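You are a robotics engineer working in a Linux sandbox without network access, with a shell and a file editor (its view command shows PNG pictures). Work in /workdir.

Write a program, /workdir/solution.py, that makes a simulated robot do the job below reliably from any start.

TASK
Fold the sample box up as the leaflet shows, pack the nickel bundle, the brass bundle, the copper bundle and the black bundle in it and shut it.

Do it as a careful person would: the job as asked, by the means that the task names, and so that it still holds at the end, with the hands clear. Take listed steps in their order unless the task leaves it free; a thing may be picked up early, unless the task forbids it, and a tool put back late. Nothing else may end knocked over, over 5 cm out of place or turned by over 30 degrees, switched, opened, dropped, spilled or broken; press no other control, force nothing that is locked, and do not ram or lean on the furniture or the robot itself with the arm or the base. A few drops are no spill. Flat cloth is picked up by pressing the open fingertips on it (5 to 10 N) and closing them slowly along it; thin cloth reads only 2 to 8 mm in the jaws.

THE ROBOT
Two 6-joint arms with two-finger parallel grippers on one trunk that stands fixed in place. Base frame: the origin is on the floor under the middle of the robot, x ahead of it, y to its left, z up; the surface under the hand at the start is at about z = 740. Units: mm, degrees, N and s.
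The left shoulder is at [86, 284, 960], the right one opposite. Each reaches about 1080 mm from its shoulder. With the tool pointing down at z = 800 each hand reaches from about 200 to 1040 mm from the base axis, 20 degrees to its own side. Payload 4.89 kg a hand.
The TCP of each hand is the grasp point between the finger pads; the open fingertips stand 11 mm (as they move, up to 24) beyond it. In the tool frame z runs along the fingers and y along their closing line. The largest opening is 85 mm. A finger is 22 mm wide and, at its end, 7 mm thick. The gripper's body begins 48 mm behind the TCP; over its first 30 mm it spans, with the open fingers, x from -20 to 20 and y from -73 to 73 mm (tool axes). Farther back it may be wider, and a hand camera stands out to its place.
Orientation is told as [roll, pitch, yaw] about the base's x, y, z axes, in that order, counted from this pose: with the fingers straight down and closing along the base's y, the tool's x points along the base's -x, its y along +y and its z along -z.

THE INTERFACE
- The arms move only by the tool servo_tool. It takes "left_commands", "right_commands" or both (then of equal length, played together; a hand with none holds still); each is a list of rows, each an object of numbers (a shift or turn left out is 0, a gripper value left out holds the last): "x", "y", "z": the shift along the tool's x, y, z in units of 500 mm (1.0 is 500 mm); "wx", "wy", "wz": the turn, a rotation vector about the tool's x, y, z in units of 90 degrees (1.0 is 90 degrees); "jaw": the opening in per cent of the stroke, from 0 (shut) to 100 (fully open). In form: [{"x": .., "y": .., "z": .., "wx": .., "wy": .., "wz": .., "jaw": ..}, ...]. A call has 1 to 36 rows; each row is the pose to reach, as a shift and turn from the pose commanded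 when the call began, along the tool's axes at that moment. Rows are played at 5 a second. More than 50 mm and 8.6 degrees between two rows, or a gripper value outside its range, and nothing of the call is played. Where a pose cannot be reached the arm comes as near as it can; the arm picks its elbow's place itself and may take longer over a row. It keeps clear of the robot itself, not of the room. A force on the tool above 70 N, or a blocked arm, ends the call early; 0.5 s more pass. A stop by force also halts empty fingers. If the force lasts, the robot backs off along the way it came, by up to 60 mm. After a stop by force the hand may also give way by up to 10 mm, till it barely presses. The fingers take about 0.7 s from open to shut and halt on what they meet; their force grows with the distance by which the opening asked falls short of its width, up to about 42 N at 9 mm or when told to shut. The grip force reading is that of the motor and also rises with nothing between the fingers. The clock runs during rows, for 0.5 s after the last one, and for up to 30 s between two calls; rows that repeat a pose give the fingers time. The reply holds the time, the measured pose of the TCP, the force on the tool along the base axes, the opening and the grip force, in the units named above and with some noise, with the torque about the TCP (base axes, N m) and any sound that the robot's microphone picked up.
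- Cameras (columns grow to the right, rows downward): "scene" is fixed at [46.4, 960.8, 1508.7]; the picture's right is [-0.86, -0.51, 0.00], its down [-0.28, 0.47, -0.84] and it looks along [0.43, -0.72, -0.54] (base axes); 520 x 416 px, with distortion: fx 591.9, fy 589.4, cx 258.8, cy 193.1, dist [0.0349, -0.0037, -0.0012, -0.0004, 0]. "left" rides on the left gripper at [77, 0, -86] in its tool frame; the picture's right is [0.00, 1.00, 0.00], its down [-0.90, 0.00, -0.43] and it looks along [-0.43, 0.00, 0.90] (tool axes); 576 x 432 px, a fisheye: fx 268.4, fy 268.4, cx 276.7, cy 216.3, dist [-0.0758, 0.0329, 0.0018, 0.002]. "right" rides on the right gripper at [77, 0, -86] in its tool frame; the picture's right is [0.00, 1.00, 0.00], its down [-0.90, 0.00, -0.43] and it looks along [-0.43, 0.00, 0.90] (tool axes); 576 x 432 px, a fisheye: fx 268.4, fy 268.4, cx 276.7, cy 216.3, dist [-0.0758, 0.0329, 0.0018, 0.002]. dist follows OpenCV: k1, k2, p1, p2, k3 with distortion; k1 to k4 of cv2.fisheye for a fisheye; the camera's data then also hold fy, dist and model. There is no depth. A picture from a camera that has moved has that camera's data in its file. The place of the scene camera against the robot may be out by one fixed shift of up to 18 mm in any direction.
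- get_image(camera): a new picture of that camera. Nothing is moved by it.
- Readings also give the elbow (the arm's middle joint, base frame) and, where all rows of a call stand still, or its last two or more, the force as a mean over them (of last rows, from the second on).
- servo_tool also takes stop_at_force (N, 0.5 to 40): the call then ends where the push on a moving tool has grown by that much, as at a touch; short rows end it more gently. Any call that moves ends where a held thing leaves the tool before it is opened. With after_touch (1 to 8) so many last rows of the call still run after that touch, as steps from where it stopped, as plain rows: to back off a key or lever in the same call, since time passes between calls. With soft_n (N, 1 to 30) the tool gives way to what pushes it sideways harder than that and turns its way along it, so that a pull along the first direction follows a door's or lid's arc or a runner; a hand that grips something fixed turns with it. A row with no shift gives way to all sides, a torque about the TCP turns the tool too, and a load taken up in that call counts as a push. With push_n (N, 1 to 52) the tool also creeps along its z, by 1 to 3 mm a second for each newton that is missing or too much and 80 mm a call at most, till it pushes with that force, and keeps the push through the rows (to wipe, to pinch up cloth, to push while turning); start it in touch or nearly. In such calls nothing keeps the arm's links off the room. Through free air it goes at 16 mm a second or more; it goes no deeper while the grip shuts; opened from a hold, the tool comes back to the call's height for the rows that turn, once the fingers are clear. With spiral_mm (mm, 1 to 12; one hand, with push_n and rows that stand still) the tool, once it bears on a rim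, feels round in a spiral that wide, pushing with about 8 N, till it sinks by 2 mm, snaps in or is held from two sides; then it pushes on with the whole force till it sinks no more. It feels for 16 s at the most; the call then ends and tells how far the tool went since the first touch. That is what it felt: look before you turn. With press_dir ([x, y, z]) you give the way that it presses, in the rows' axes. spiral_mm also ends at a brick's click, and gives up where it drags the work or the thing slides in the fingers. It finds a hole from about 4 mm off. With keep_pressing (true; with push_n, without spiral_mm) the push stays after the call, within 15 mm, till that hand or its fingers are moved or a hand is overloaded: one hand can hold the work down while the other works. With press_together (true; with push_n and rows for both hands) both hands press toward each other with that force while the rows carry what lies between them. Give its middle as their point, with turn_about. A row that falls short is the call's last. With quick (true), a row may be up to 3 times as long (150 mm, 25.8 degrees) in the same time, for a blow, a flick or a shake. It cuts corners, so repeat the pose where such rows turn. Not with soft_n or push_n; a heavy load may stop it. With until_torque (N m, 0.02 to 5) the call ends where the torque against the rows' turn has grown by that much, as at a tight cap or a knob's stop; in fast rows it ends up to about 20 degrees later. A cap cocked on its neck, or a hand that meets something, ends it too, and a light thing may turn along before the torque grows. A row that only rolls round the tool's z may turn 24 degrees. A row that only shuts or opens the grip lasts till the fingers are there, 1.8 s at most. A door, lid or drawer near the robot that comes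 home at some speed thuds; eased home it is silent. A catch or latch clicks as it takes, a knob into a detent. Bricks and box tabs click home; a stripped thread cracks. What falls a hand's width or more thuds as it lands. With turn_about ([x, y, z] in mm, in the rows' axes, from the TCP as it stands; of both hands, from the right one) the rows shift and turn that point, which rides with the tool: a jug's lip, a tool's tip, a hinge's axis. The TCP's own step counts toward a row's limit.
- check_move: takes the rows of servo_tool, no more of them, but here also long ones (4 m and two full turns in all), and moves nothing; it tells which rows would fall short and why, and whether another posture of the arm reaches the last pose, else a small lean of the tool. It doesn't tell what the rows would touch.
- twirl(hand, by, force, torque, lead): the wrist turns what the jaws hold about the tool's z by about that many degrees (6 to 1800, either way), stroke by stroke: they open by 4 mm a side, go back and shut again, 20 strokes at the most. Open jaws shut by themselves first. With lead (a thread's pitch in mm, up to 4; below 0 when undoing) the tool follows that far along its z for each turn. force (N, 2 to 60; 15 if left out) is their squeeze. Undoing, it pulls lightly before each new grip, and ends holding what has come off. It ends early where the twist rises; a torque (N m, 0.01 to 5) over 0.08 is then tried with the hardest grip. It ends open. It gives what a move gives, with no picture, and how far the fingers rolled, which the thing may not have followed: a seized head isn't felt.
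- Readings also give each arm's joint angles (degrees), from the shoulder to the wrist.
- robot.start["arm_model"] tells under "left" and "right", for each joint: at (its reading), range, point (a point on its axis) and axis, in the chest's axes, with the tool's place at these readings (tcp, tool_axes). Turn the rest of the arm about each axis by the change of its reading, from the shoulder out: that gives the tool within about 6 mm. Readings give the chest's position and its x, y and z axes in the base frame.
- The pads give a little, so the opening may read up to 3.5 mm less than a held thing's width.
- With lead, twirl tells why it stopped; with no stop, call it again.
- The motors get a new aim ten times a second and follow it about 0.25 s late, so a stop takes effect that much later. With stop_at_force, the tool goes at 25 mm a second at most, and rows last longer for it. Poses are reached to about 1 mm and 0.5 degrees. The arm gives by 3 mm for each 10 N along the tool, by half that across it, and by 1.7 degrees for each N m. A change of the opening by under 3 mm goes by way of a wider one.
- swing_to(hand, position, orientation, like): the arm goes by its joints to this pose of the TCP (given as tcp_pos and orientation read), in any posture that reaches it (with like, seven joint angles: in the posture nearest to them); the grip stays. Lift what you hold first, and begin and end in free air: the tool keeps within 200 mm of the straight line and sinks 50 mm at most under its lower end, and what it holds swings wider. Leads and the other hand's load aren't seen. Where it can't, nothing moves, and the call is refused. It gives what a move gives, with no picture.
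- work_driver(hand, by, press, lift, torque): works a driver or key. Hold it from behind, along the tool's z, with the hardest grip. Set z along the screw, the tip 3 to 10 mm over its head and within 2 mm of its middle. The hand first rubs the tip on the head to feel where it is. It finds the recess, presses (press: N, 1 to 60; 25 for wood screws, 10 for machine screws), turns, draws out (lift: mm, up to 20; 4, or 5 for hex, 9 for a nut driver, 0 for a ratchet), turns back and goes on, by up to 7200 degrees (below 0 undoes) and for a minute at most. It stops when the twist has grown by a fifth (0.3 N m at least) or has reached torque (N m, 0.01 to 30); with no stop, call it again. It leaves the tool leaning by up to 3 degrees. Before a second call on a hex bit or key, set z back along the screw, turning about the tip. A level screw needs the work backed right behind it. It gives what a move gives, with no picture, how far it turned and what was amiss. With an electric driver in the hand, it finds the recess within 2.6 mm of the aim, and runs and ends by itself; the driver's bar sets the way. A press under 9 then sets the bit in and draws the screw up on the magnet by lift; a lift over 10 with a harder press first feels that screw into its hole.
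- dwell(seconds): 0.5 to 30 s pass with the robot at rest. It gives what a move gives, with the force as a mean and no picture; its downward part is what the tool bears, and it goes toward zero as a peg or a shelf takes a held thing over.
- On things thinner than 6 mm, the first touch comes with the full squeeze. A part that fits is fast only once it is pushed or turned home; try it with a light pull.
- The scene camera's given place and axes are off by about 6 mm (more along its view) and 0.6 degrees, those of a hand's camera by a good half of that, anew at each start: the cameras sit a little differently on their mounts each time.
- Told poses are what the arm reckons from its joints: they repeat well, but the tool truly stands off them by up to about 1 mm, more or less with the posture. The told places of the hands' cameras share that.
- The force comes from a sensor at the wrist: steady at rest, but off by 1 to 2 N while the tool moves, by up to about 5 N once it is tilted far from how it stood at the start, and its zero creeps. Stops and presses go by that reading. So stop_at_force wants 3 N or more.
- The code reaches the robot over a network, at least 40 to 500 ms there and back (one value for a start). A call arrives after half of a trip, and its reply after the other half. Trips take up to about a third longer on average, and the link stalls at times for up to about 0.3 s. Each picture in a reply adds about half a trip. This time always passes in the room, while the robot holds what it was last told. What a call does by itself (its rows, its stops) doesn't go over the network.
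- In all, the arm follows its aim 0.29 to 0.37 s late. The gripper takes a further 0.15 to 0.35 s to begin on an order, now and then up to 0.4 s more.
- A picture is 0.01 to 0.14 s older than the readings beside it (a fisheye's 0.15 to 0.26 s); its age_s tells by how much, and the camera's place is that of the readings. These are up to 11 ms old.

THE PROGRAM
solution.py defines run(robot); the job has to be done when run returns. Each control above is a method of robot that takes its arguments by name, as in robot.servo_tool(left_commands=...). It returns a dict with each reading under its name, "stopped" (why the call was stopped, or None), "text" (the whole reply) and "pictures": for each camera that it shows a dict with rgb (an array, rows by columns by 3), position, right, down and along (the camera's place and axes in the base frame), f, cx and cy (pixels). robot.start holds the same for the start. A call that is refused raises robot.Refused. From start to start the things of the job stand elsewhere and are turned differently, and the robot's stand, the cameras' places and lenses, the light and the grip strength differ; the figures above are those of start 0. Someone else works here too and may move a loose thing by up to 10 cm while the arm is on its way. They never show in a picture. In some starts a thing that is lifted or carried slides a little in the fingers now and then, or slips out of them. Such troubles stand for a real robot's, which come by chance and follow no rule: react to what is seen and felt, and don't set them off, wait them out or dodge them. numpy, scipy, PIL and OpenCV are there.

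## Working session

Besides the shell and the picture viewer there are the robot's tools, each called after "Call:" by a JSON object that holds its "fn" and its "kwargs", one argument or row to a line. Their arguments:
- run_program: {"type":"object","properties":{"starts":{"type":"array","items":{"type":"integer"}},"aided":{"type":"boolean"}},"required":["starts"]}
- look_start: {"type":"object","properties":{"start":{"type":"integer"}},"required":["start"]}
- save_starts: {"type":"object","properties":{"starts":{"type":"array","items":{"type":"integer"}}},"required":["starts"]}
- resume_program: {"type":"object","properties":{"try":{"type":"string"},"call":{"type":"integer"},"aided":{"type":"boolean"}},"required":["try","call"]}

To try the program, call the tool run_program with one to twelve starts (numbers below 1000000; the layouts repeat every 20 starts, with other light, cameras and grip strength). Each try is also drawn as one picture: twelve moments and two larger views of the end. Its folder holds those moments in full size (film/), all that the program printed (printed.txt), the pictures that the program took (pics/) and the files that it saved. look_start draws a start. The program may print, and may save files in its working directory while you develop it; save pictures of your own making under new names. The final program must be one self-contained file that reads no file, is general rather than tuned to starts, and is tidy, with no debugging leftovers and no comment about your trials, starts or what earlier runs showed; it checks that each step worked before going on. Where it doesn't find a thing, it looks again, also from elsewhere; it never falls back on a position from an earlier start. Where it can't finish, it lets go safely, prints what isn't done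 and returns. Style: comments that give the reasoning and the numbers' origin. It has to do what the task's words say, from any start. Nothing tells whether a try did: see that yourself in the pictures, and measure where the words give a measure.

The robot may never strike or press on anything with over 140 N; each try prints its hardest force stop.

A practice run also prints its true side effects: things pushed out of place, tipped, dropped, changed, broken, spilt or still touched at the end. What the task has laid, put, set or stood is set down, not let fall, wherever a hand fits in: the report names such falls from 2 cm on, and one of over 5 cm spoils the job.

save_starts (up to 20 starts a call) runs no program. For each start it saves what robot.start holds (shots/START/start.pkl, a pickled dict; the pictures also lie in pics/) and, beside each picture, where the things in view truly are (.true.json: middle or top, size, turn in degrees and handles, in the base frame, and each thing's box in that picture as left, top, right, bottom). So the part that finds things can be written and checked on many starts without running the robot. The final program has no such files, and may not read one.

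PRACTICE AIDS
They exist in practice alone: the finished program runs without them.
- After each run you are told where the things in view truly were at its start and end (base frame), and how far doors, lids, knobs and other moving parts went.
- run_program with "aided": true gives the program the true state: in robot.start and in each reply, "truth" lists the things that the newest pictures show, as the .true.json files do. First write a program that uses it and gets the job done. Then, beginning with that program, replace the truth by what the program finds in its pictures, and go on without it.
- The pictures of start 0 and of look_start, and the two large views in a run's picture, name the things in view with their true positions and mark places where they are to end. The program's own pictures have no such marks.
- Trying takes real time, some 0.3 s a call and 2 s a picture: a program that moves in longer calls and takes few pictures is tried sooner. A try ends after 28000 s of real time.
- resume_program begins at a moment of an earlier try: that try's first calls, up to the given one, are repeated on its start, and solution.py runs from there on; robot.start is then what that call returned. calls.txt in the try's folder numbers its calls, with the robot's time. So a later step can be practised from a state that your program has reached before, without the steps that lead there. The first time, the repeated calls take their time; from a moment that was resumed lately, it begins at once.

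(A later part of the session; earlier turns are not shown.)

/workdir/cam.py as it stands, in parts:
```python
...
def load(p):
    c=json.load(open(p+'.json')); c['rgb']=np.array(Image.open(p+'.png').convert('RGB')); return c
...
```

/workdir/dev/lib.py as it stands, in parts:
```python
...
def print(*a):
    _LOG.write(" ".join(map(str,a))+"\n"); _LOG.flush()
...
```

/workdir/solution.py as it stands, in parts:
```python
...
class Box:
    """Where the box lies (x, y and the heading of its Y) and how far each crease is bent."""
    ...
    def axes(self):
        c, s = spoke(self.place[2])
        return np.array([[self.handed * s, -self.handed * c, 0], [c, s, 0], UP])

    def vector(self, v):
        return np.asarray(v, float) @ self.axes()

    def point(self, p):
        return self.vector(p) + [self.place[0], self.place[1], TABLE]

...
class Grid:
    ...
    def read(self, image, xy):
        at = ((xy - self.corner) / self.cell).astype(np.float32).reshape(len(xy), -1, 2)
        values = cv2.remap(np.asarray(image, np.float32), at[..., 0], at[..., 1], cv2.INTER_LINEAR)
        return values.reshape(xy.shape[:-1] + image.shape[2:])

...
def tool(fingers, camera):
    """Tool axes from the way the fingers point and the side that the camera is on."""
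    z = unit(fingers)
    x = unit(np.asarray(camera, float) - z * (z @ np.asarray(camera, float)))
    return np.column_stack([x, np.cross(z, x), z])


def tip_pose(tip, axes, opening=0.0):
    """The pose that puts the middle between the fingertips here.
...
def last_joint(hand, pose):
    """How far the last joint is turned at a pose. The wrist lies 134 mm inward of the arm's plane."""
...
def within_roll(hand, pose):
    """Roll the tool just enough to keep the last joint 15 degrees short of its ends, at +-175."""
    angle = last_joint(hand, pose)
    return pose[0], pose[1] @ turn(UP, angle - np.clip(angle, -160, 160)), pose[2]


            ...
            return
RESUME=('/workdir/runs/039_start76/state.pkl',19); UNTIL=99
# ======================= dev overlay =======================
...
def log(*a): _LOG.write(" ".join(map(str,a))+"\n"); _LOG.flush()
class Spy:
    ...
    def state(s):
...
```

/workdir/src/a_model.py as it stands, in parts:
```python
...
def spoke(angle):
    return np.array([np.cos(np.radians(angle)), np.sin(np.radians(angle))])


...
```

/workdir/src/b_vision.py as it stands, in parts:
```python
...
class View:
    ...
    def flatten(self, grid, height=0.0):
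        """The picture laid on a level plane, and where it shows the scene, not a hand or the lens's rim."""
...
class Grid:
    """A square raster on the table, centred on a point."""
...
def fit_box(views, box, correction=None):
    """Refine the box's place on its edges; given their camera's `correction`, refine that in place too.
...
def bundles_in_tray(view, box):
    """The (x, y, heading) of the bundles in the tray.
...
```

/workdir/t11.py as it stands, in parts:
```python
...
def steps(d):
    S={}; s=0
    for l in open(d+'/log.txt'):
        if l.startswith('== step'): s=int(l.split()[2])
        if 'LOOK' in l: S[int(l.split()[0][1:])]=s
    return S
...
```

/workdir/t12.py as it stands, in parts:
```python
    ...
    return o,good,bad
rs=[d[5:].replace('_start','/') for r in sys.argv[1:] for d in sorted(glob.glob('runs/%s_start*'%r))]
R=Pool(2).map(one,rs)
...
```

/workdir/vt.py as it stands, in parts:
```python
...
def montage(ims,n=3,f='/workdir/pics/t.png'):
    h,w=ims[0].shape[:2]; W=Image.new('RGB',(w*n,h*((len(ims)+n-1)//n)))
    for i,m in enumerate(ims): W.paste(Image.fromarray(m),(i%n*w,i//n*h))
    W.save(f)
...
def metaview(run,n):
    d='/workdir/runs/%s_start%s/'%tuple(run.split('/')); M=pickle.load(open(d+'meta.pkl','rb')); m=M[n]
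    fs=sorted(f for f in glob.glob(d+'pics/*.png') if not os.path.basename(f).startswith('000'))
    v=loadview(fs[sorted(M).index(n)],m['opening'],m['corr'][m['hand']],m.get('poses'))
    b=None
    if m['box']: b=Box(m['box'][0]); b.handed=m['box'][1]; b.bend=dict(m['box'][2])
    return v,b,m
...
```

```bash
cd /workdir && W=175 ./P 038/40 9 75 | grep -v -E 'overview|park|withdraw|unpin|pin:'; echo; W=175 ./P 038/41 9 30;  echo; W=175 ./P 039/73 9 40 | grep -v -E 'overview|park|withdraw|unpin|pin:'
```

```text
== step 9 call 135 roll the front wall over and latch it  [328s/575]
#136 330s latch_front_wall:1141  F(37.1,-124.7,106.4) F(1,-1,0) j65.3 |  
#137 332s latch_front_wall:1142  F(37.1,-68.3,39.3) F(1,0,1) j65.3 |  
#138 335s latch_front_wall:1143  F(36.9,-45.8,43.7) F(1,-5,2) j66.0 | FRW=86 
#139 336s latch_front_wall:1145  F(36.9,-54.6,37.0) F(2,-1,2) j43.5 | FRW=87 IW=91 NFE=89 box=461,-18,y-20 
#140 338s latch_front_wall:1145  F(37.2,-56.7,33.6) F(-0,-9,0) j49.3 | FRW=69 IW=97 NS=79 NFE=87 FS=79 FFE=87 STOP row 1 (right hand): the held thing left the tool
#141 340s latch_front_wall:1145  F(37.5,-58.1,32.4) F(-1,-11,1) j46.9 | FRW=67 WT=0 IW=105 NFE=86 FFE=86 
#142 341s latch_front_wall:1145  F(37.4,-56.3,30.4) F(1,-3,3) j45.9 | FRW=70 NS=80 NFE=91 FS=80 FFE=91 
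#143 342s latch_front_wall:1145  F(37.4,-57.3,27.0) F(-0,-1,5) j43.5 | FRW=69 WT=1 IW=108 NS=81 NFE=89 FS=81 FFE=89 
#144 343s latch_front_wall:1145  F(37.6,-59.0,23.9) F(-1,3,2) j43.5 | WT=3 IW=111 NS=85 NFE=90 FS=85 FFE=90 
#145 344s latch_front_wall:1145  F(37.3,-61.6,20.4) F(-2,3,0) j43.5 | FRW=71 WT=6 IW=116 NS=90 FS=90 
#146 345s latch_front_wall:1145  F(37.4,-61.8,20.3) F(-0,5,0) j43.5 | FRW=72 IW=117 NFE=91 FFE=91 
#147 346s latch_front_wall:1146  F(37.4,-61.9,20.3) F(-1,6,0) j43.5 |  
#148 351s latch_front_wall:1149  F(37.4,-67.5,39.5) F(0,-0,0) j65.3 | FRW=51 WT=2 IW=86 NS=78 NFE=88 FS=78 FFE=88 
#149 353s latch_front_wall:1150  F(37.9,-124.4,106.2) F(1,-0,-0) j65.3 |  
!! HITCH the tabs did not click into their slots
  fit 0.79 [460.5 -15.3  69.8] err(-0.5,3.1,-0.2)
  bundles  black err[2.5 2.1 0.5] brass err[-0.2  3.4  3. ] nickel err[ 7.9  5.7 -1.1] copper err[2.4 1.7 7. ]
  move [0. 0. 0.]
#160 380s glance:867 LOOK |  
  fit 0.91 [459.5 -20.8  70.4] err(-1.4,-2.5,0.4)
#165 392s inspect:855  F(-87.0,-79.9,144.2) F(0,1,-0) |  
#166 392s inspect:856 LOOK |  
  fit 0.98 [460.8 -18.   69.6] err(-0.7,0.3,-0.4)
#167 394s latch_front_wall:1141  F(37.2,-125.4,105.8) F(2,-0,0) j64.9 |  
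#168 397s latch_front_wall:1142  F(36.9,-69.0,38.8) F(1,-1,0) j64.9 |  
#169 399s latch_front_wall:1143  F(37.5,-46.4,43.7) F(1,-5,2) j66.0 | FRW=86 NFE=89 FFE=89 
#170 401s latch_front_wall:1145  F(37.3,-54.0,36.8) F(2,-2,1) j43.2 | FRW=85 WT=5 IW=92 NS=77 NFE=88 box=461,-17,y-21 
#171 402s latch_front_wall:1145  F(37.3,-53.9,36.0) F(2,2,11) j40.1 | FRW=86 WT=4 IW=98 NS=79 NFE=89 FS=79 FFE=90 
#172 404s latch_front_wall:1145  F(37.0,-54.5,29.1) F(-0,1,2) j32.3 | FRW=89 WT=6 IW=114 NS=82 FS=82 FFE=89 STOP row 1 (right hand): the held thing left the tool
#173 406s latch_front_wall:1145  F(37.6,-55.7,29.2) F(-2,1,6) j32.3 | FRW=87 IW=117 NS=84 FS=84 
#174 407s latch_front_wall:1145  F(37.6,-56.2,27.6) F(-1,-3,1) j28.9 | FRW=88 WT=7 IW=121 NS=85 FS=85 STOP row 1 (right hand): the held thing left the tool
#175 408s latch_front_wall:1145  F(38.2,-56.2,24.7) F(2,3,3) j27.9 | FRW=89 WT=8 IW=126 NFE=90 FFE=90 STOP row 1 (right hand): the held thing left the tool
#176 410s latch_front_wall:1145  F(38.3,-56.7,24.3) F(-0,1,1) j26.9 | FRW=90 IW=128 NS=86 FS=86 STOP row 1 (right hand): the held thing left the tool
#177 410s latch_front_wall:1145  F(38.4,-56.9,23.9) F(1,2,2) j26.9 |  
#178 412s latch_front_wall:1145  F(37.9,-58.2,22.1) F(-2,3,1) j22.8 | WT=16 IW=130 box=461,-17,y-20 STOP row 1 (right hand): the held thing left the tool
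#179 414s latch_front_wall:1145  F(37.9,-58.7,22.1) F(-0,9,1) j22.1 | WT=17 FS=87 box=461,-18,y-20 
#180 416s latch_front_wall:1145  F(37.7,-61.0,20.5) F(0,8,1) j17.7 | WT=30 IW=128 NS=87 
#181 418s latch_front_wall:1145  F(37.6,-63.6,18.7) F(0,7,1) j13.6 | FRW=91 WT=44 IW=125 NS=88 FS=88 
#182 419s latch_front_wall:1146  F(37.5,-65.1,18.2) F(-0,5,0) j10.5 | WT=52 IW=124 
#185 425s press_tabs_home:1172  R(-44.9,-62.7,100.5) F(1,1,2) |  
#186 426s press_tabs_home:1173  R(-45.5,-62.8,60.7) F(1,1,2) |  
#187 428s press_tabs_home:1174  R(-45.9,-61.8,51.2) F(1,3,2) | WT=59 IW=120 box=461,-19,y-21 STOP row 6 (left hand): the force on the tool changed by as much as was asked
#188 431s press_tabs_home:1177  R(-46.9,-60.7,43.3) F(2,10,22) | WT=60 IW=119 box=462,-21,y-22 
#189 432s press_tabs_home:1180  F(37.7,-67.0,17.6) F(1,-8,14) j9.5 | FRW=90 WT=61 IW=118 
#190 435s press_tabs_home:1180  F(37.8,-67.4,17.5) F(0,-3,0) j9.5 | WT=62 box=462,-21,y-22,t2 
#191 436s press_tabs_home:1180  F(37.5,-67.6,17.7) F(2,-2,0) j14.3 | FRW=91 WT=48 IW=123 BW=-1 NS=87 FS=87 box=464,-26,y-25 
#192 439s press_tabs_home:1184  R(-44.7,-62.3,51.1) F(1,1,1) | FRW=90 WT=51 IW=121 BW=0 box=462,-23,y-22 
#193 440s press_tabs_home:1185  F(37.6,-66.6,17.3) F(1,-1,1) j9.2 | FRW=91 WT=58 BW=-1 NS=88 FS=88 box=461,-19,y-21 
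#194 443s press_tabs_home:1177  R(-46.3,-60.4,43.3) F(5,8,28) | WT=60 IW=120 box=462,-21,y-21 
#195 445s press_tabs_home:1180  F(37.5,-67.3,16.6) F(-0,-6,10) j9.5 | FRW=90 WT=63 IW=116 box=462,-21,y-22 
#196 447s press_tabs_home:1180  F(37.3,-67.9,16.6) F(-2,-1,0) j9.9 | WT=69 IW=111 box=462,-21,y-22,t2 
#197 450s press_tabs_home:1180  F(37.4,-67.8,17.0) F(-0,-2,1) j11.2 | FRW=89 WT=81 IW=98 NS=89 FS=89 box=463,-21,y-22,t2  heard: click, click
#198 451s press_tabs_home:1186  R(-45.2,-62.6,51.1) F(1,1,1) | BW=0 box=464,-23,y-24 
#199 454s press_tabs_home:1187  R(-45.5,38.3,121.8) F(1,1,1) |  
#200 456s latch_front_wall:1152  F(37.4,-67.5,17.3) F(0,1,0) j25.2 |  
#201 457s latch_front_wall:1153  F(37.4,-66.1,103.3) F(-0,1,0) j25.2 |  
#202 460s stand_back:919  F(-34.9,-267.0,219.5) F(1,1,1) |  
#203 465s inspect:855  R(-85.3,28.8,144.2) F(2,1,1) |  

== step 9 call 135 roll the front wall over and latch it  [324s/577]
#136 327s latch_front_wall:1141  F(38.1,-125.3,106.4) F(-1,-2,1) j65.6 |  
#137 329s latch_front_wall:1142  F(37.8,-69.2,39.2) F(-1,-3,1) j65.6 |  
#138 331s latch_front_wall:1143  F(37.3,-46.0,43.5) F(-1,-7,2) j65.9 | FRW=83 
#139 332s latch_front_wall:1145  F(38.0,-54.1,37.2) F(-2,-4,2) j43.2 | FRW=86 IW=91 FS=78 box=465,-105,y-9 
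#140 334s latch_front_wall:1145  F(37.6,-53.8,34.6) F(1,-1,10) j39.7 | FRW=87 WT=4 IW=101 NS=79 NFE=89 FS=79 FFE=89 box=465,-106,y-9 
#141 335s latch_front_wall:1145  F(37.6,-55.2,29.6) F(-2,-3,2) j31.3 | FRW=90 WT=8 IW=113 NS=82 NFE=90 FS=82 FFE=90 STOP row 1 (right hand): the held thing left the tool
#142 337s latch_front_wall:1145  F(38.1,-55.0,28.0) F(0,2,3) j33.5 | FRW=89 WT=7 IW=114 NFE=89 FFE=89 
#143 339s latch_front_wall:1145  F(37.9,-56.4,25.3) F(-1,3,6) j27.5 | FRW=90 WT=15 IW=119 NS=84 NFE=90 FS=84 FFE=90 
#144 340s latch_front_wall:1145  F(37.8,-58.6,24.1) F(1,7,7) j22.4 | WT=24 IW=121 NS=85 FS=85 
#145 343s latch_front_wall:1145  F(37.9,-61.4,21.2) F(-0,4,4) j16.5 | WT=37 IW=124 NS=86 FS=86 
#146 344s latch_front_wall:1145  F(37.7,-64.3,19.3) F(1,5,4) j11.6 | FRW=91 WT=51 IW=123 NS=87 FS=87 
#147 346s latch_front_wall:1146  F(37.8,-65.2,18.4) F(-0,2,3) j9.2 | WT=57 IW=122 
#148 347s unpin:909  R(7.0,27.0,11.8) F(1,-1,-1) | WT=58 IW=121 
#149 348s unpin:911  R(7.2,27.5,112.3) F(0,-1,-1) | WT=59 NS=88 FS=88 
#150 352s press_tabs_home:1172  R(-44.7,-63.4,100.0) F(1,-1,-0) | IW=120 
#151 353s press_tabs_home:1173  R(-45.3,-63.6,60.0) F(1,-1,-0) |  
#152 355s press_tabs_home:1174  R(-45.0,-63.4,52.5) F(1,-1,1) |  STOP row 6 (left hand): the force on the tool changed by as much as was asked
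#153 358s press_tabs_home:1177  R(-45.4,-64.6,51.4) F(11,4,35) | WT=60 IW=119 box=466,-106,y-9 
#154 359s press_tabs_home:1180  F(36.7,-65.4,18.0) F(-0,-2,12) j9.2 | FRW=90 WT=62 IW=118 
#155 362s press_tabs_home:1180  F(36.5,-65.7,18.0) F(1,0,2) j9.7 | WT=88 IW=92 BW=-1 NS=89 FS=89 box=467,-107,y-9  heard: click, click
#156 364s press_tabs_home:1186  R(-45.0,-63.9,52.0) F(1,-1,-0) | FRW=89 BW=0 
#157 367s press_tabs_home:1187  R(-44.7,36.4,121.8) F(1,-1,0) |  
#158 369s latch_front_wall:1152  F(36.7,-65.6,18.5) F(0,0,-0) j24.3 | WT=86 IW=93 box=467,-108,y-9 
#159 371s latch_front_wall:1153  F(38.9,-66.6,104.1) F(0,-0,-1) j24.8 |  
#160 373s stand_back:919  F(0.9,-281.1,220.3) F(0,0,-0) |  
#161 378s inspect:855  R(-86.4,29.6,143.7) F(0,-1,-0) |  
#162 378s inspect:856 LOOK |  
  fit 0.98 [ 467.  -108.    80.6] err(0.0,-0.0,-0.4)
  bend front wall 88.0 true 89.3

== step 9 call 116 roll the front wall over and latch it  [296s/613]
#117 300s latch_front_wall:1148  F(38.3,-125.0,105.6) F(1,2,-0) j64.7 |  
#118 302s latch_front_wall:1149  F(37.9,-68.7,38.5) F(1,3,-2) j64.7 |  
#119 304s latch_front_wall:1150  F(38.2,-46.5,43.3) F(-1,-2,-1) j65.5 |  
#120 306s latch_front_wall:1152  F(38.1,-54.8,36.4) F(-0,1,-0) j43.5 |  
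#121 308s latch_front_wall:1152  F(38.6,-59.1,29.9) F(2,-10,-2) j45.5 |  STOP row 1 (left hand): the held thing left the tool
#122 309s latch_front_wall:1152  F(38.8,-57.9,31.8) F(3,-16,-4) j44.7 |  
#123 310s latch_front_wall:1152  F(38.9,-55.5,28.2) F(3,-9,-1) j44.1 |  
#124 312s latch_front_wall:1152  F(38.5,-55.6,25.9) F(2,-3,0) j42.0 |  
#125 315s latch_front_wall:1159  F(37.4,-64.8,41.6) F(0,2,-0) j65.5 |  
#126 318s latch_front_wall:1160  F(37.3,-122.1,107.5) F(0,2,-1) j65.5 |  
!! HITCH the tabs did not click into their slots
  fit 0.88 [447.7  -2.  243.5] 
  bundles  black [ 589.  -180.5   70. ] brass [676.2  52.   79. ] copper [649.4 -50.3 101.9]
  move [0. 0. 0.]
#137 342s glance:874 LOOK |  
  fit 0.97 [446.5  -3.6 243.4] 
#142 354s inspect:862  F(-84.9,-79.5,142.9) F(1,-1,-0) |  
#143 354s inspect:863 LOOK |  
  fit 0.98 [447.6  -3.  244. ] 
#144 357s latch_front_wall:1148  F(37.2,-126.1,105.6) F(0,2,-2) j65.2 |  
#145 359s latch_front_wall:1149  F(37.3,-70.3,38.7) F(0,1,-1) j65.2 |  
#146 361s latch_front_wall:1150  F(36.8,-47.3,43.3) F(-1,-1,1) j65.5 |  
#147 363s latch_front_wall:1152  F(37.4,-54.7,36.3) F(-1,1,0) j41.5 |  
#148 364s latch_front_wall:1152  F(37.3,-55.2,33.2) F(2,1,5) j39.1 |  
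#149 366s latch_front_wall:1152  F(37.6,-56.5,28.0) F(-0,2,2) j36.0 |  
```

```bash
cd /workdir && W=150 ./P 039/60 6 20; W=150 ./P 039/60 7 30; W=150 ./P 039/60 8 30; python - <<'E'
import pickle
m=pickle.load(open('runs/039_start60/meta.pkl','rb'))
print([(i,k,v['where'][-3:]) for i,(k,v) in enumerate(m.items())])
E
```

```text
== step 6 call 99 stand the sides upright  [234s/456]
#100 238s straighten_sides:1100  F(114.5,-29.4,111.0) F(0,-1,0) |  
#101 239s straighten_sides:1101  F(99.0,-29.6,29.9) F(0,-0,1) |  
#102 241s straighten_sides:1103  F(88.8,-29.9,29.8) F(10,-0,0) |  
#103 242s straighten_sides:1104 dwell |  
#104 244s straighten_sides:1105  F(106.3,-29.3,111.1) F(-0,-1,-0) |  
#105 247s straighten_sides:1100  F(-115.5,-29.5,110.3) F(-1,-0,0) |  
#106 249s straighten_sides:1101  F(-99.1,-30.5,28.9) F(-0,-0,0) |  
#107 251s straighten_sides:1103  F(-90.0,-30.3,29.2) F(-11,-0,-0) |  
#108 252s straighten_sides:1104 dwell |  
#109 254s straighten_sides:1105  F(-106.7,-30.5,110.2) F(-0,-1,-0) |  
#110 258s inspect:862  F(-85.8,-80.2,144.7) F(0,-0,0) |  
#111 258s inspect:863 LOOK |  
  fit 0.98 [461.7 -20.1  69.8] 
  bend near side 80.0 true None
  bend far side 79.0 true None
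== step 7 call 111 crease the inner wall  [258s/501]
== step 7 call 111 crease the inner wall  [258s/501]
#112 262s lift_edge:957  F(-0.5,-178.4,110.5) F(-1,-0,0) |  
#113 263s lift_edge:958  F(0.2,-178.1,28.4) F(0,-0,1) |  
#114 265s lift_edge:960  F(-0.0,-178.7,1.4) F(-0,-1,1) |  
#115 267s lift_edge:964  F(-0.1,-170.7,1.1) F(-2,-8,0) |  
#116 268s lift_edge:970  F(0.0,-170.5,1.1) F(-2,-14,2) |  
#117 271s lift_edge:979  F(0.4,-157.5,32.6) F(-1,-13,8) |  
#118 276s crease_inner_wall:1123  F(0.0,-97.8,15.8) F(-1,-2,4) |  
#119 280s crease_inner_wall:1124 dwell |  
#120 283s crease_inner_wall:1125  F(-0.4,-146.0,110.5) F(0,-1,0) |  
#121 286s inspect:862  F(-86.2,-79.9,144.2) F(1,-1,1) |  
#122 286s inspect:863 LOOK |  
  fit 0.99 [462.8 -18.2  69.6] 
  bend inner wall 84.0 true None
== step 8 call 122 raise the front wall  [286s/558]
== step 8 call 122 raise the front wall  [286s/558]
#123 291s lift_edge:957  F(0.0,-138.5,110.1) F(-0,-0,-0) |  
#124 292s lift_edge:958  F(0.6,-138.6,28.4) F(-0,-0,1) |  
#125 294s lift_edge:960  F(-0.1,-138.7,1.5) F(-0,-0,1) |  
#126 296s lift_edge:964  F(-0.2,-132.2,0.8) F(-1,-13,2) |  
#127 299s lift_edge:979  F(0.2,-109.4,41.6) F(0,-6,3) |  
#128 303s fold:1007  F(-0.1,-83.0,41.4) F(0,-4,2) |  
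#129 308s fold:1008 dwell |  
#130 310s fold:1012  F(-0.2,-117.2,119.9) F(-0,-1,-0) |  
#131 314s inspect:862  F(-85.9,-80.5,144.1) F(1,-0,1) |  
#132 314s inspect:863 LOOK |  
  fit 0.99 [463.1 -19.   69.8] 
  bend front wall 50.0 true None
== step 9 call 132 roll the front wall over and latch it  [314s/615]
[(0, 2, ['f', 'survey', 'overview']), (1, 3, ['f', 'survey', 'overview']), (2, 6, ['attempt', 'f', 'survey']), (3, 8, ['attempt', 'f', 'survey']), (4, 10, ['attempt', 'f', 'survey']), (5, 13, ['attempt', 'f', 'survey']), (6, 15, ['attempt', 'f', 'survey']), (7, 17, ['attempt', 'f', 'survey']), (8, 19, ['fold_side', 'pin', 'glance']), (9, 25, ['fold_side', 'pin', 'inspect']), (10, 36, ['fold_side', 'crease', 'inspect']), (11, 48, ['f', 'make_room', 'inspect']), (12, 51, ['fold_side', 'pin', 'glance']), (13, 57, ['fold_side', 'pin', 'inspect']), (14, 68, ['fold_side', 'crease', 'inspect']), (15, 78, ['f', 'fold_ears', 'inspect']), (16, 83, ['fold_ears', 'pin', 'glance']), (17, 89, ['fold_ears', 'pin', 'inspect']), (18, 99, ['f', 'fold_ears', 'inspect']), (19, 111, ['f', 'straighten_sides', 'inspect']), (20, 122, ['f', 'crease_inner_wall', 'inspect']), (21, 132, ['f', 'raise_front_wall', 'inspect']), (22, 152, ['attempt', 'take_stock', 'overview']), (23, 153, ['attempt', 'take_stock', 'overview']), (24, 156, ['latch_front_wall', 'pin', 'glance']), (25, 162, ['latch_front_wall', 'pin', 'inspect']), (26, 205, ['attempt', 'take_stock', 'overview']), (27, 206, ['attempt', 'take_stock', 'overview']), (28, 209, ['latch_front_wall', 'pin', 'glance']), (29, 215, ['latch_front_wall', 'pin', 'inspect']), (30, 230, ['attempt', 'take_stock', 'overview']), (31, 231, ['attempt', 'take_stock', 'overview']), (32, 234, ['latch_front_wall', 'pin', 'glance']), (33, 240, ['latch_front_wall',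 'pin', 'inspect'])]
```

```bash
cd /workdir && ./M @039/60 21 25 29 33 30 31; W=150 ./P 039/60 9 140 | tail -38 | grep -v -E 'overview|park|withdraw|unpin'
```

```text
166_right.png 199_right.png 257_right.png 284_right.png 273_left.png 274_right.png #222 501s latch_front_wall:1159  F(38.0,-67.7,38.4) F(0,-1,0) j65.5 |  
#223 503s latch_front_wall:1160  F(37.6,-124.3,104.8) F(1,-0,-1) j65.5 |  
!! HITCH the tabs did not click into their slots
  fit 0.89 [474.2   0.3  68. ] 
  bundles  black [ 638.5 -119.4   43.7] nickel [705.4 136.  101.2] copper [725.5 -96.6 100. ] brass [645.3 280.8  88.5]
  move [0. 0. 0.]
#233 529s pin:897  R(1.7,25.9,108.0) F(1,0,-0) |  
#234 529s glance:874 LOOK |  
  fit 0.91 [469.5  -3.7  67.6] 
#235 531s pin:900  R(-0.8,24.5,60.2) F(1,-0,0) |  
#236 533s pin:901  R(-0.6,24.5,10.9) F(1,-1,-0) |  
#237 534s pin:904  R(-0.9,24.6,8.6) F(1,-1,6) |  
#238 536s pin:905  R(-1.1,24.6,8.2) F(10,-2,36) |  
#239 539s inspect:862  F(-85.6,-80.9,143.7) F(1,-1,1) |  
#240 539s inspect:863 LOOK |  
  fit 0.94 [474.    1.1  65.8] 
#241 542s latch_front_wall:1148  F(38.6,-126.3,106.0) F(-0,-1,0) j65.5 |  
#242 544s latch_front_wall:1149  F(37.9,-70.8,38.1) F(0,-1,0) j65.5 |  
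#243 546s latch_front_wall:1150  F(38.2,-48.5,42.6) F(0,-8,0) j67.2 |  
#244 548s latch_front_wall:1152  F(38.3,-55.9,35.4) F(2,-4,0) j43.7 |  
#245 550s latch_front_wall:1152  F(38.5,-55.9,30.6) F(-1,-1,1) j40.3 |  STOP row 1 (right hand): the held thing left the tool
#246 551s latch_front_wall:1152  F(37.7,-55.8,31.7) F(-1,-4,-0) j39.1 |  
#247 553s latch_front_wall:1152  F(38.0,-56.4,27.9) F(-0,-1,2) j36.5 |  
#248 555s latch_front_wall:1152  F(38.0,-58.6,25.7) F(-0,-4,6) j28.3 |  
#249 556s latch_front_wall:1152  F(37.8,-60.9,23.8) F(1,-2,7) j22.8 |  
#250 558s latch_front_wall:1152  F(38.0,-63.6,21.4) F(-2,-2,5) j17.3 |  
#251 560s latch_front_wall:1152  F(37.7,-66.2,19.7) F(1,-3,5) j11.3 |  
#252 562s latch_front_wall:1156  F(37.9,-67.2,19.1) F(2,-7,4) j9.1 |  
```

View /workdir/pics/t.png

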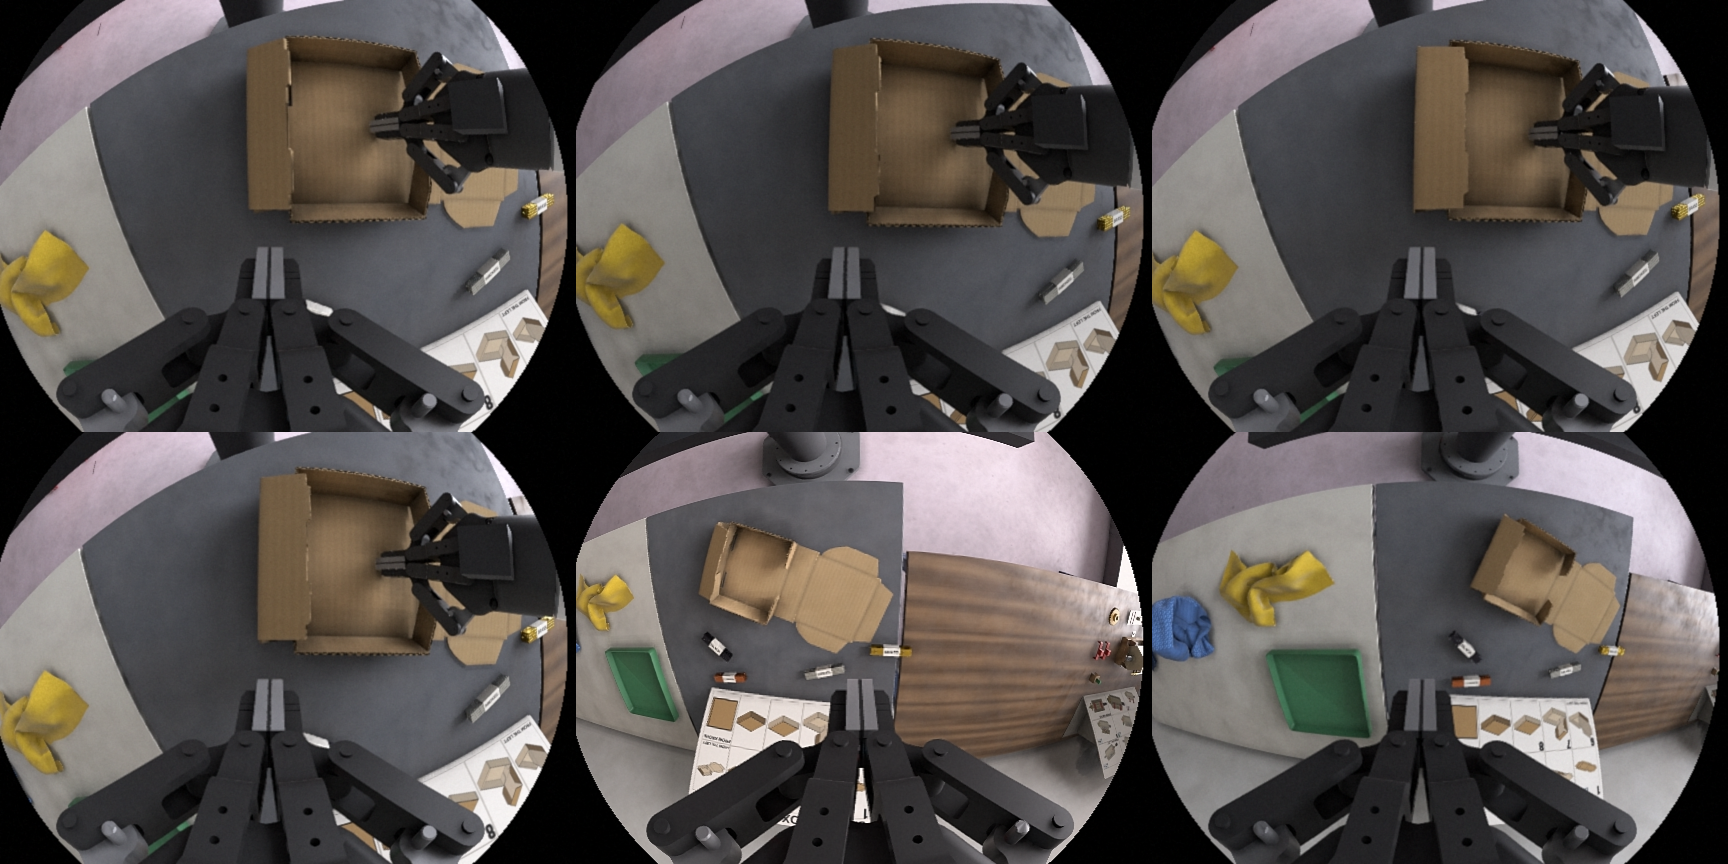

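```bash
cd /workdir && ./mk final && cp solution.py /tmp/fin.py && cat > t20.py <<'E'
import re,glob,pickle,sys
sys.path.insert(0,'/tmp'); from fin import *
for d in sorted(sum((glob.glob('runs/%s_start*'%a) for a in sys.argv[1:]),[])):
    t=open(d+'/log.txt').read()
    if '== step 9 ' not in t: continue
    s=t.split('== step 9 ')[1].split('== step 10')[0]
    h=pickle.load(open(d+'/state.pkl','rb')); _,jd,rd,bx=h[9]
    b=Box(bx[0]); b.handed=bx[1]
    p=tip_pose(b.point((-45,-63.5,50)),tool(b.vector((.3,-.3,-1)),b.vector((-1,0,0))))
    a=last_joint(jd['rear'],p); q=within_roll(jd['rear'],p); edge=b.axes()@q[1][:,0]*11
    L=s.split('\n'); out=[]
    for i,l in enumerate(L):
        if 'press_tabs' in l and 'as much as' in l:
            g=[x for x in L[:i] if 'latch_front' in x and x.startswith('#')][-1]
            f=lambda x: re.search(r' ([RF]\(.*?)\|',x).group(1)
            n=next((k for k,x in enumerate(L[i:i+25]) if 'click' in x),None)
            out.append('%s %s > %s click@%s'%(f(g),f(l),f(L[i+1]),n))
    print(d[5:].replace('_start','/'),jd['rear'][0],'j%.0f dy%.1f'%(a,edge[1]),'H'*s.count('HITCH'),'\n         '.join(out))
E
python t20.py 038 039
```

```text
038/40 l j-173 dy1.6 H F(37.5,-65.1,18.2) F(-0,5,0) j10.5  R(-45.9,-61.8,51.2) F(1,3,2)  > R(-46.9,-60.7,43.3) F(2,10,22)  click@10
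038/41 l j-158 dy-0.9  F(37.8,-65.2,18.4) F(-0,2,3) j9.2  R(-45.0,-63.4,52.5) F(1,-1,1)  > R(-45.4,-64.6,51.4) F(11,4,35)  click@3
038/42 r j156 dy-0.9  F(37.8,-63.4,18.9) F(-1,8,2) j13.3  R(-45.0,-63.3,51.5) F(-1,1,1)  > R(-45.9,-64.3,50.2) F(8,6,36)  click@2
038/43 l j-151 dy-0.9  F(37.5,-66.6,19.6) F(-2,-4,4) j9.2  R(-45.8,-63.9,52.4) F(-0,-1,2)  > R(-45.8,-64.3,51.5) F(9,3,43)  click@2
038/44 r j109 dy-0.9  F(37.9,-66.8,16.7) F(-1,7,1) j9.2  R(-44.5,-64.1,51.3) F(1,-2,2)  > R(-44.8,-64.8,49.5) F(5,4,34)  click@3
038/45 r j133 dy-0.9  F(37.5,-66.2,19.0) F(1,-1,4) j9.2  R(-44.9,-63.9,52.8) F(-0,1,2)  > R(-45.5,-64.8,51.5) F(8,6,40)  click@2
038/46 r j158 dy-0.9  F(37.6,-64.8,18.2) F(-1,2,1) j9.1  R(-45.4,-63.5,52.2) F(-1,-1,0)  > R(-45.7,-64.0,50.7) F(10,2,42)  click@2
038/47 r j160 dy-0.9  F(37.8,-64.4,20.3) F(-2,0,3) j11.2  R(-46.4,-63.3,51.8) F(-0,1,0)  > R(-46.3,-64.0,50.6) F(8,2,36)  click@2
038/54 r j150 dy-0.9  F(37.6,-65.5,20.4) F(2,-4,5) j10.8  R(-44.7,-63.6,52.0) F(-1,-1,1)  > R(-45.0,-64.7,51.0) F(8,3,37)  click@3
038/55 r j137 dy-0.9  F(37.7,-66.7,16.7) F(-1,3,0) j9.2  R(-46.2,-63.3,51.4) F(0,1,0)  > R(-46.2,-64.1,50.3) F(8,5,40)  click@2
038/56 r j128 dy-0.9  F(37.7,-65.7,17.6) F(-1,-2,2) j9.2  R(-45.2,-62.8,51.9) F(-1,2,-0)  > R(-45.6,-64.1,50.7) F(5,7,34)  click@2
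038/57 r j165 dy0.0  F(37.5,-65.3,17.9) F(0,3,0) j9.2  R(-45.2,-62.8,52.2) F(-1,-1,2)  > R(-45.8,-63.6,51.0) F(11,3,46)  click@2
039/60 l j-174 dy1.6 HHHH F(36.9,-65.3,20.6) F(-1,-7,7) j11.5  R(-45.2,-62.3,51.8) F(1,2,0)  > R(-47.4,-60.2,42.8) F(2,12,18)  click@23
         F(37.9,-67.2,19.1) F(2,-7,4) j9.1  R(-45.7,-62.4,51.4) F(1,1,0)  > R(-47.9,-60.0,43.8) F(1,9,22)  click@23
039/61 l j-158 dy-0.9  F(36.2,-65.3,18.8) F(-1,-1,4) j9.7  R(-45.2,-63.7,52.3) F(3,1,0)  > R(-45.4,-64.5,51.4) F(12,3,34)  click@3
039/63 l j-150 dy-0.9  F(38.1,-65.6,19.6) F(-0,-2,4) j10.3  R(-45.4,-63.9,52.6) F(-0,1,1)  > R(-45.7,-64.0,51.0) F(9,3,43)  click@2
039/68 r j149 dy-0.9  F(37.5,-66.0,18.5) F(-0,-3,3) j9.2  R(-44.9,-62.7,51.4) F(-0,0,2)  > R(-45.7,-64.0,50.3) F(7,5,35)  click@3
039/69 r j160 dy-0.8  F(37.3,-64.8,18.2) F(-1,3,-0) j9.9  R(-44.7,-63.2,52.1) F(-0,1,1)  > R(-45.3,-63.9,50.9) F(9,3,36)  click@3
039/70 r j135 dy-0.9  F(37.6,-66.3,17.5) F(-1,-1,-0) j9.3  R(-45.4,-64.2,52.2) F(-0,0,2)  > R(-45.7,-65.3,51.6) F(5,4,31)  click@3
039/71 r j136 dy-0.9  F(38.1,-66.1,18.7) F(-0,2,1) j9.1  R(-45.2,-63.3,51.8) F(-0,-0,1)  > R(-45.4,-64.5,50.5) F(7,6,38)  click@3
039/72 r j141 dy-0.9  F(37.4,-66.1,19.3) F(1,1,5) j9.2  R(-45.7,-64.2,52.9) F(1,-1,1)  > R(-46.1,-65.1,51.6) F(10,3,41)  click@3
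039/73 r j132 dy-0.9 H F(36.8,-66.7,19.4) F(-0,0,4) j9.3  R(-45.2,-62.7,51.4) F(-1,0,1)  > R(-45.2,-64.0,50.1) F(6,8,38)  click@3
039/76 r j128 dy-0.9  F(37.4,-65.4,18.2) F(-0,1,3) j9.2  R(-45.2,-63.5,52.2) F(2,-0,1)  > R(-45.7,-64.3,51.1) F(9,7,37)  click@4
039/78 r j148 dy-0.9  F(37.7,-65.1,18.1) F(-2,2,-0) j9.2  R(-44.1,-63.7,51.8) F(1,1,0)  > R(-44.7,-64.6,50.7) F(9,4,41)  click@2
039/79 r j167 dy0.5  F(37.7,-65.0,18.5) F(-2,1,2) j9.2  R(-44.9,-63.2,52.9) F(0,2,3)  > R(-44.9,-63.9,52.0) F(11,5,38)  click@3
```

```bash
cd /workdir && W=150 ./P 039/63 18 100 | grep -v -E 'overview|park|withdraw'; grep -h "as much as was asked" runs/039_start63/log.txt | head -1; python - <<'E'
import pickle
m=pickle.load(open('runs/039_start63/meta.pkl','rb'))
print([(i,k,v['where'][-2:]) for i,(k,v) in enumerate(m.items())][-12:])
E
cat t19.py vt.py
```

```text
== step 18 call 267 pack the black bundle  [643s/1215]
#268 649s hover:1270  F(-208.5,-74.0,133.2) F(-1,1,-1) j37.9 |  
#269 649s find:1281 LOOK |  
  bundles  black [ 496.7 -165.1   70.2]
#270 650s hover:1270  F(-208.3,-71.1,131.1) F(0,2,-1) j37.9 |  
#271 652s carry_in:1317  F(-208.3,-71.1,33.0) F(0,1,-0) j37.9 |  
#272 654s carry_in:1318  F(-208.0,-71.7,8.0) F(0,1,-0) j37.9 |  
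#273 656s carry_in:1320  F(-208.1,-71.6,6.8) F(-1,2,-0) j17.5 |  
#274 657s carry_in:1329  F(-207.8,-71.3,74.7) F(0,1,-3) j17.5 |  
#275 660s lay_in_row:1350  F(14.3,3.1,98.9) F(0,1,-2) j17.3 |  
#276 660s glance:874 LOOK |  
  fit 0.99 [325.8 -22.8  69.2] 
#277 662s lay_in_row:1352  F(14.2,2.8,62.6) F(-0,1,-2) j17.3 |  
#278 665s lower:1346  F(14.0,2.7,9.8) F(0,1,-2) j17.3 |  STOP row 12 (right hand): the force on the tool changed by as much as was asked
#279 667s lay_in_row:1360  F(14.1,2.6,10.2) F(0,1,-1) j22.1 |  
#280 669s lay_in_row:1361  F(14.1,3.5,130.1) F(0,1,-1) j22.1 |  
#281 673s inspect:862  F(-86.0,-9.8,143.7) F(1,1,-0) |  
#282 673s inspect:863 LOOK |  
  fit 0.84 [327.7 -23.   69. ] 
  tray -52,3,0 57,0,0 -21,0,0
!! HITCH the black bundle does not lie in its row
  fit 0.76 [326.2 -20.2  69.4] 
  bundles  nickel [345.9 -27.   70. ] black [310.2 -12.9  33.8]
#289 695s inspect:862  F(-86.7,-9.7,145.0) F(1,1,-0) |  
#290 695s inspect:863 LOOK |  
  fit 0.85 [327.8 -22.5  68.9] 
  tray 57,0,1 -53,2,1 -21,0,1 18,0,-19
#291 700s hover:1270  F(18.7,0.6,130.7) F(0,2,-0) j26.9 |  
#292 702s carry_in:1317  F(18.3,1.2,55.6) F(1,2,-0) j26.9 |  
#293 704s carry_in:1318  F(18.4,0.7,21.1) F(0,2,1) j26.9 |  STOP row 2 (right hand): the force on the tool changed by as much as was asked
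!! HITCH a finger came down on something at the black bundle
  fit 0.65 [326.6 -20.1  69.6] 
  fit 0.65 [326.6 -20.1  69.6] 
  bundles  black [310.6 -13.2  40.8] nickel [346.  -27.5  70. ]
#301 727s inspect:862  F(-85.9,-9.0,144.8) F(0,2,-0) |  
#302 727s inspect:863 LOOK |  
  fit 0.82 [327.9 -22.5  68.9] 
  tray 56,0,1 -53,3,1 -21,0,1 18,0,-12
== step 19 call 302 shut the lid  [727s/1352]
#129 324s press_tabs_home:1184  R(-45.4,-63.9,52.6) F(-0,1,1) |  STOP stopped in row 5 (left hand): the force on the tool changed by as much as was asked; the commanded pose now li
[(37, 267, ['newcomer', 'inspect']), (38, 269, ['pack', 'find']), (39, 276, ['lay_in_row', 'glance']), (40, 282, ['newcomer', 'inspect']), (41, 286, ['take_stock', 'overview']), (42, 287, ['take_stock', 'overview']), (43, 290, ['newcomer', 'inspect']), (44, 298, ['take_stock', 'overview']), (45, 299, ['take_stock', 'overview']), (46, 302, ['newcomer', 'inspect']), (47, 304, ['shut_lid', 'inspect']), (48, 318, ['shut_lid', 'inspect'])]
from vt import *
ims=[]
for a in sys.argv[1:]:
    r,j=a.split(':'); M=pickle.load(open('runs/%s_start%s/meta.pkl'%tuple(r.split('/')),'rb'))
    n=[k for k,m in M.items() if m['where'][-2:]==['newcomer','inspect']][int(j)]
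    v,b,m=metaview(r,n); b,q=fit_box([v],b)
    g=Grid(b.place,100,0.5); im=v.flatten(g,12)[0].astype(np.uint8).copy()
    for p in bundles_in_tray(v,b):
        c=p[:2]+np.array([(-43,-8.5),(43,-8.5),(43,8.5),(-43,8.5)])@np.array([spoke(p[2]),spoke(p[2]+90)]); cv2.polylines(im,[((c-g.corner)/.5).astype(np.int32)],True,(0,255,0))
    grid=Grid(b.place,160,1.5); tone,seen=bundle_tones(v,grid,CARD); pts=grid.points(0)[...,:2]; blue=cv2.GaussianBlur(tone[...,2],(0,0),3); left=seen&b.holds(pts); md=np.median(blue[left])
    print(a,'median %.2f max %.2f'%(md,blue[left].max()),[(k,(bundle_zones(grid,tone,np.array([[*t['centre'][:2],t['yaw']+90]]))[0,:,:,2]-md).round(2).tolist()) for k,t in m['T'].items() if b.holds(np.array(t['centre'][:2]))])
    ims.append(im)
montage(ims,3)
import sys,glob,json,os,time
exec(''.join(open('/workdir/src/'+f).read() for f in('a_model.py','b_vision.py')))
from PIL import Image
np.set_printoptions(precision=2,suppress=True,linewidth=180)
NOM=np.array([[0,1,0],[-.9026,0,-.4306],[-.4306,0,.9026]])
def loadview(p,opening=0,corr=np.zeros(6),poses=None):
    c=json.load(open(p[:-4]+'.json')); c['rgb']=np.array(Image.open(p).convert('RGB'))
    A=np.array([c['right'],c['down'],c['along']]); h=p.split('_')[-1][:-4]; v=View(c,h,poses or {h:(0,A.T@NOM,0),'o':(np.array([-900,0,800.]),np.eye(3),0)},opening,corr); v.name=os.path.basename(p); return v
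def overlay(view,box,half=260,cell=0.8,mid=(0,55,0),height=0):
    g=Grid(box.point(mid),half,cell); rgb,seen=view.flatten(g,height); im=(rgb*(0.4+0.6*seen[...,None])).astype(np.uint8).copy()
    for c in box.faces()[1::2]:
        cv2.polylines(im,[np.round((view.cast(c,height)-g.corner)/cell*8).astype(np.int32)],True,(0,0,255),1,cv2.LINE_AA,3)
    return im
def montage(ims,n=3,f='/workdir/pics/t.png'):
    h,w=ims[0].shape[:2]; W=Image.new('RGB',(w*n,h*((len(ims)+n-1)//n)))
    for i,m in enumerate(ims): W.paste(Image.fromarray(m),(i%n*w,i//n*h))
    W.save(f)
import pickle
def metaview(run,n):
    d='/workdir/runs/%s_start%s/'%tuple(run.split('/')); M=pickle.load(open(d+'meta.pkl','rb')); m=M[n]
    fs=sorted(f for f in glob.glob(d+'pics/*.png') if not os.path.basename(f).startswith('000'))
    v=loadview(fs[sorted(M).index(n)],m['opening'],m['corr'][m['hand']],m.get('poses'))
    b=None
    if m['box']: b=Box(m['box'][0]); b.handed=m['box'][1]; b.bend=dict(m['box'][2])
    return v,b,m
def truebox(b,m): return b.changed(m['place'],m['bend'])
```

```bash
cd /workdir && cat > t21.py <<'E'
from vt import *
ims=[]
for a in sys.argv[1:]:
    r,n=a.split(':'); v,b,m=metaview(r,int(n)); b,q=fit_box([v],b)
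    g=Grid(b.place,100,0.5); im=v.flatten(g,12)[0].astype(np.uint8).copy()
    for p in bundles_in_tray(v,b):
        c=p[:2]+np.array([(-43,-8.5),(43,-8.5),(43,8.5),(-43,8.5)])@np.array([spoke(p[2]),spoke(p[2]+90)]); cv2.polylines(im,[((c-g.corner)/.5).astype(np.int32)],True,(0,255,0))
    ims.append(im)
montage(ims,3)
E
python t21.py 039/63:267 039/63:282 039/63:290 039/70:312 039/76:311 039/63:304; grep -n "commanded pose now" -r runs/039_start63/calls.txt | head -2; grep -h -o "the commanded pose now.*" runs/0[012]*/log.txt runs/0[012]*/printed.txt | sort | uniq -c | sort -rn | head -4
```

```text
      2 the commanded pose now lies on the row's line, as far along as the tool got 
      2 the commanded pose now lies on the row's line, as far along as the tool got
```

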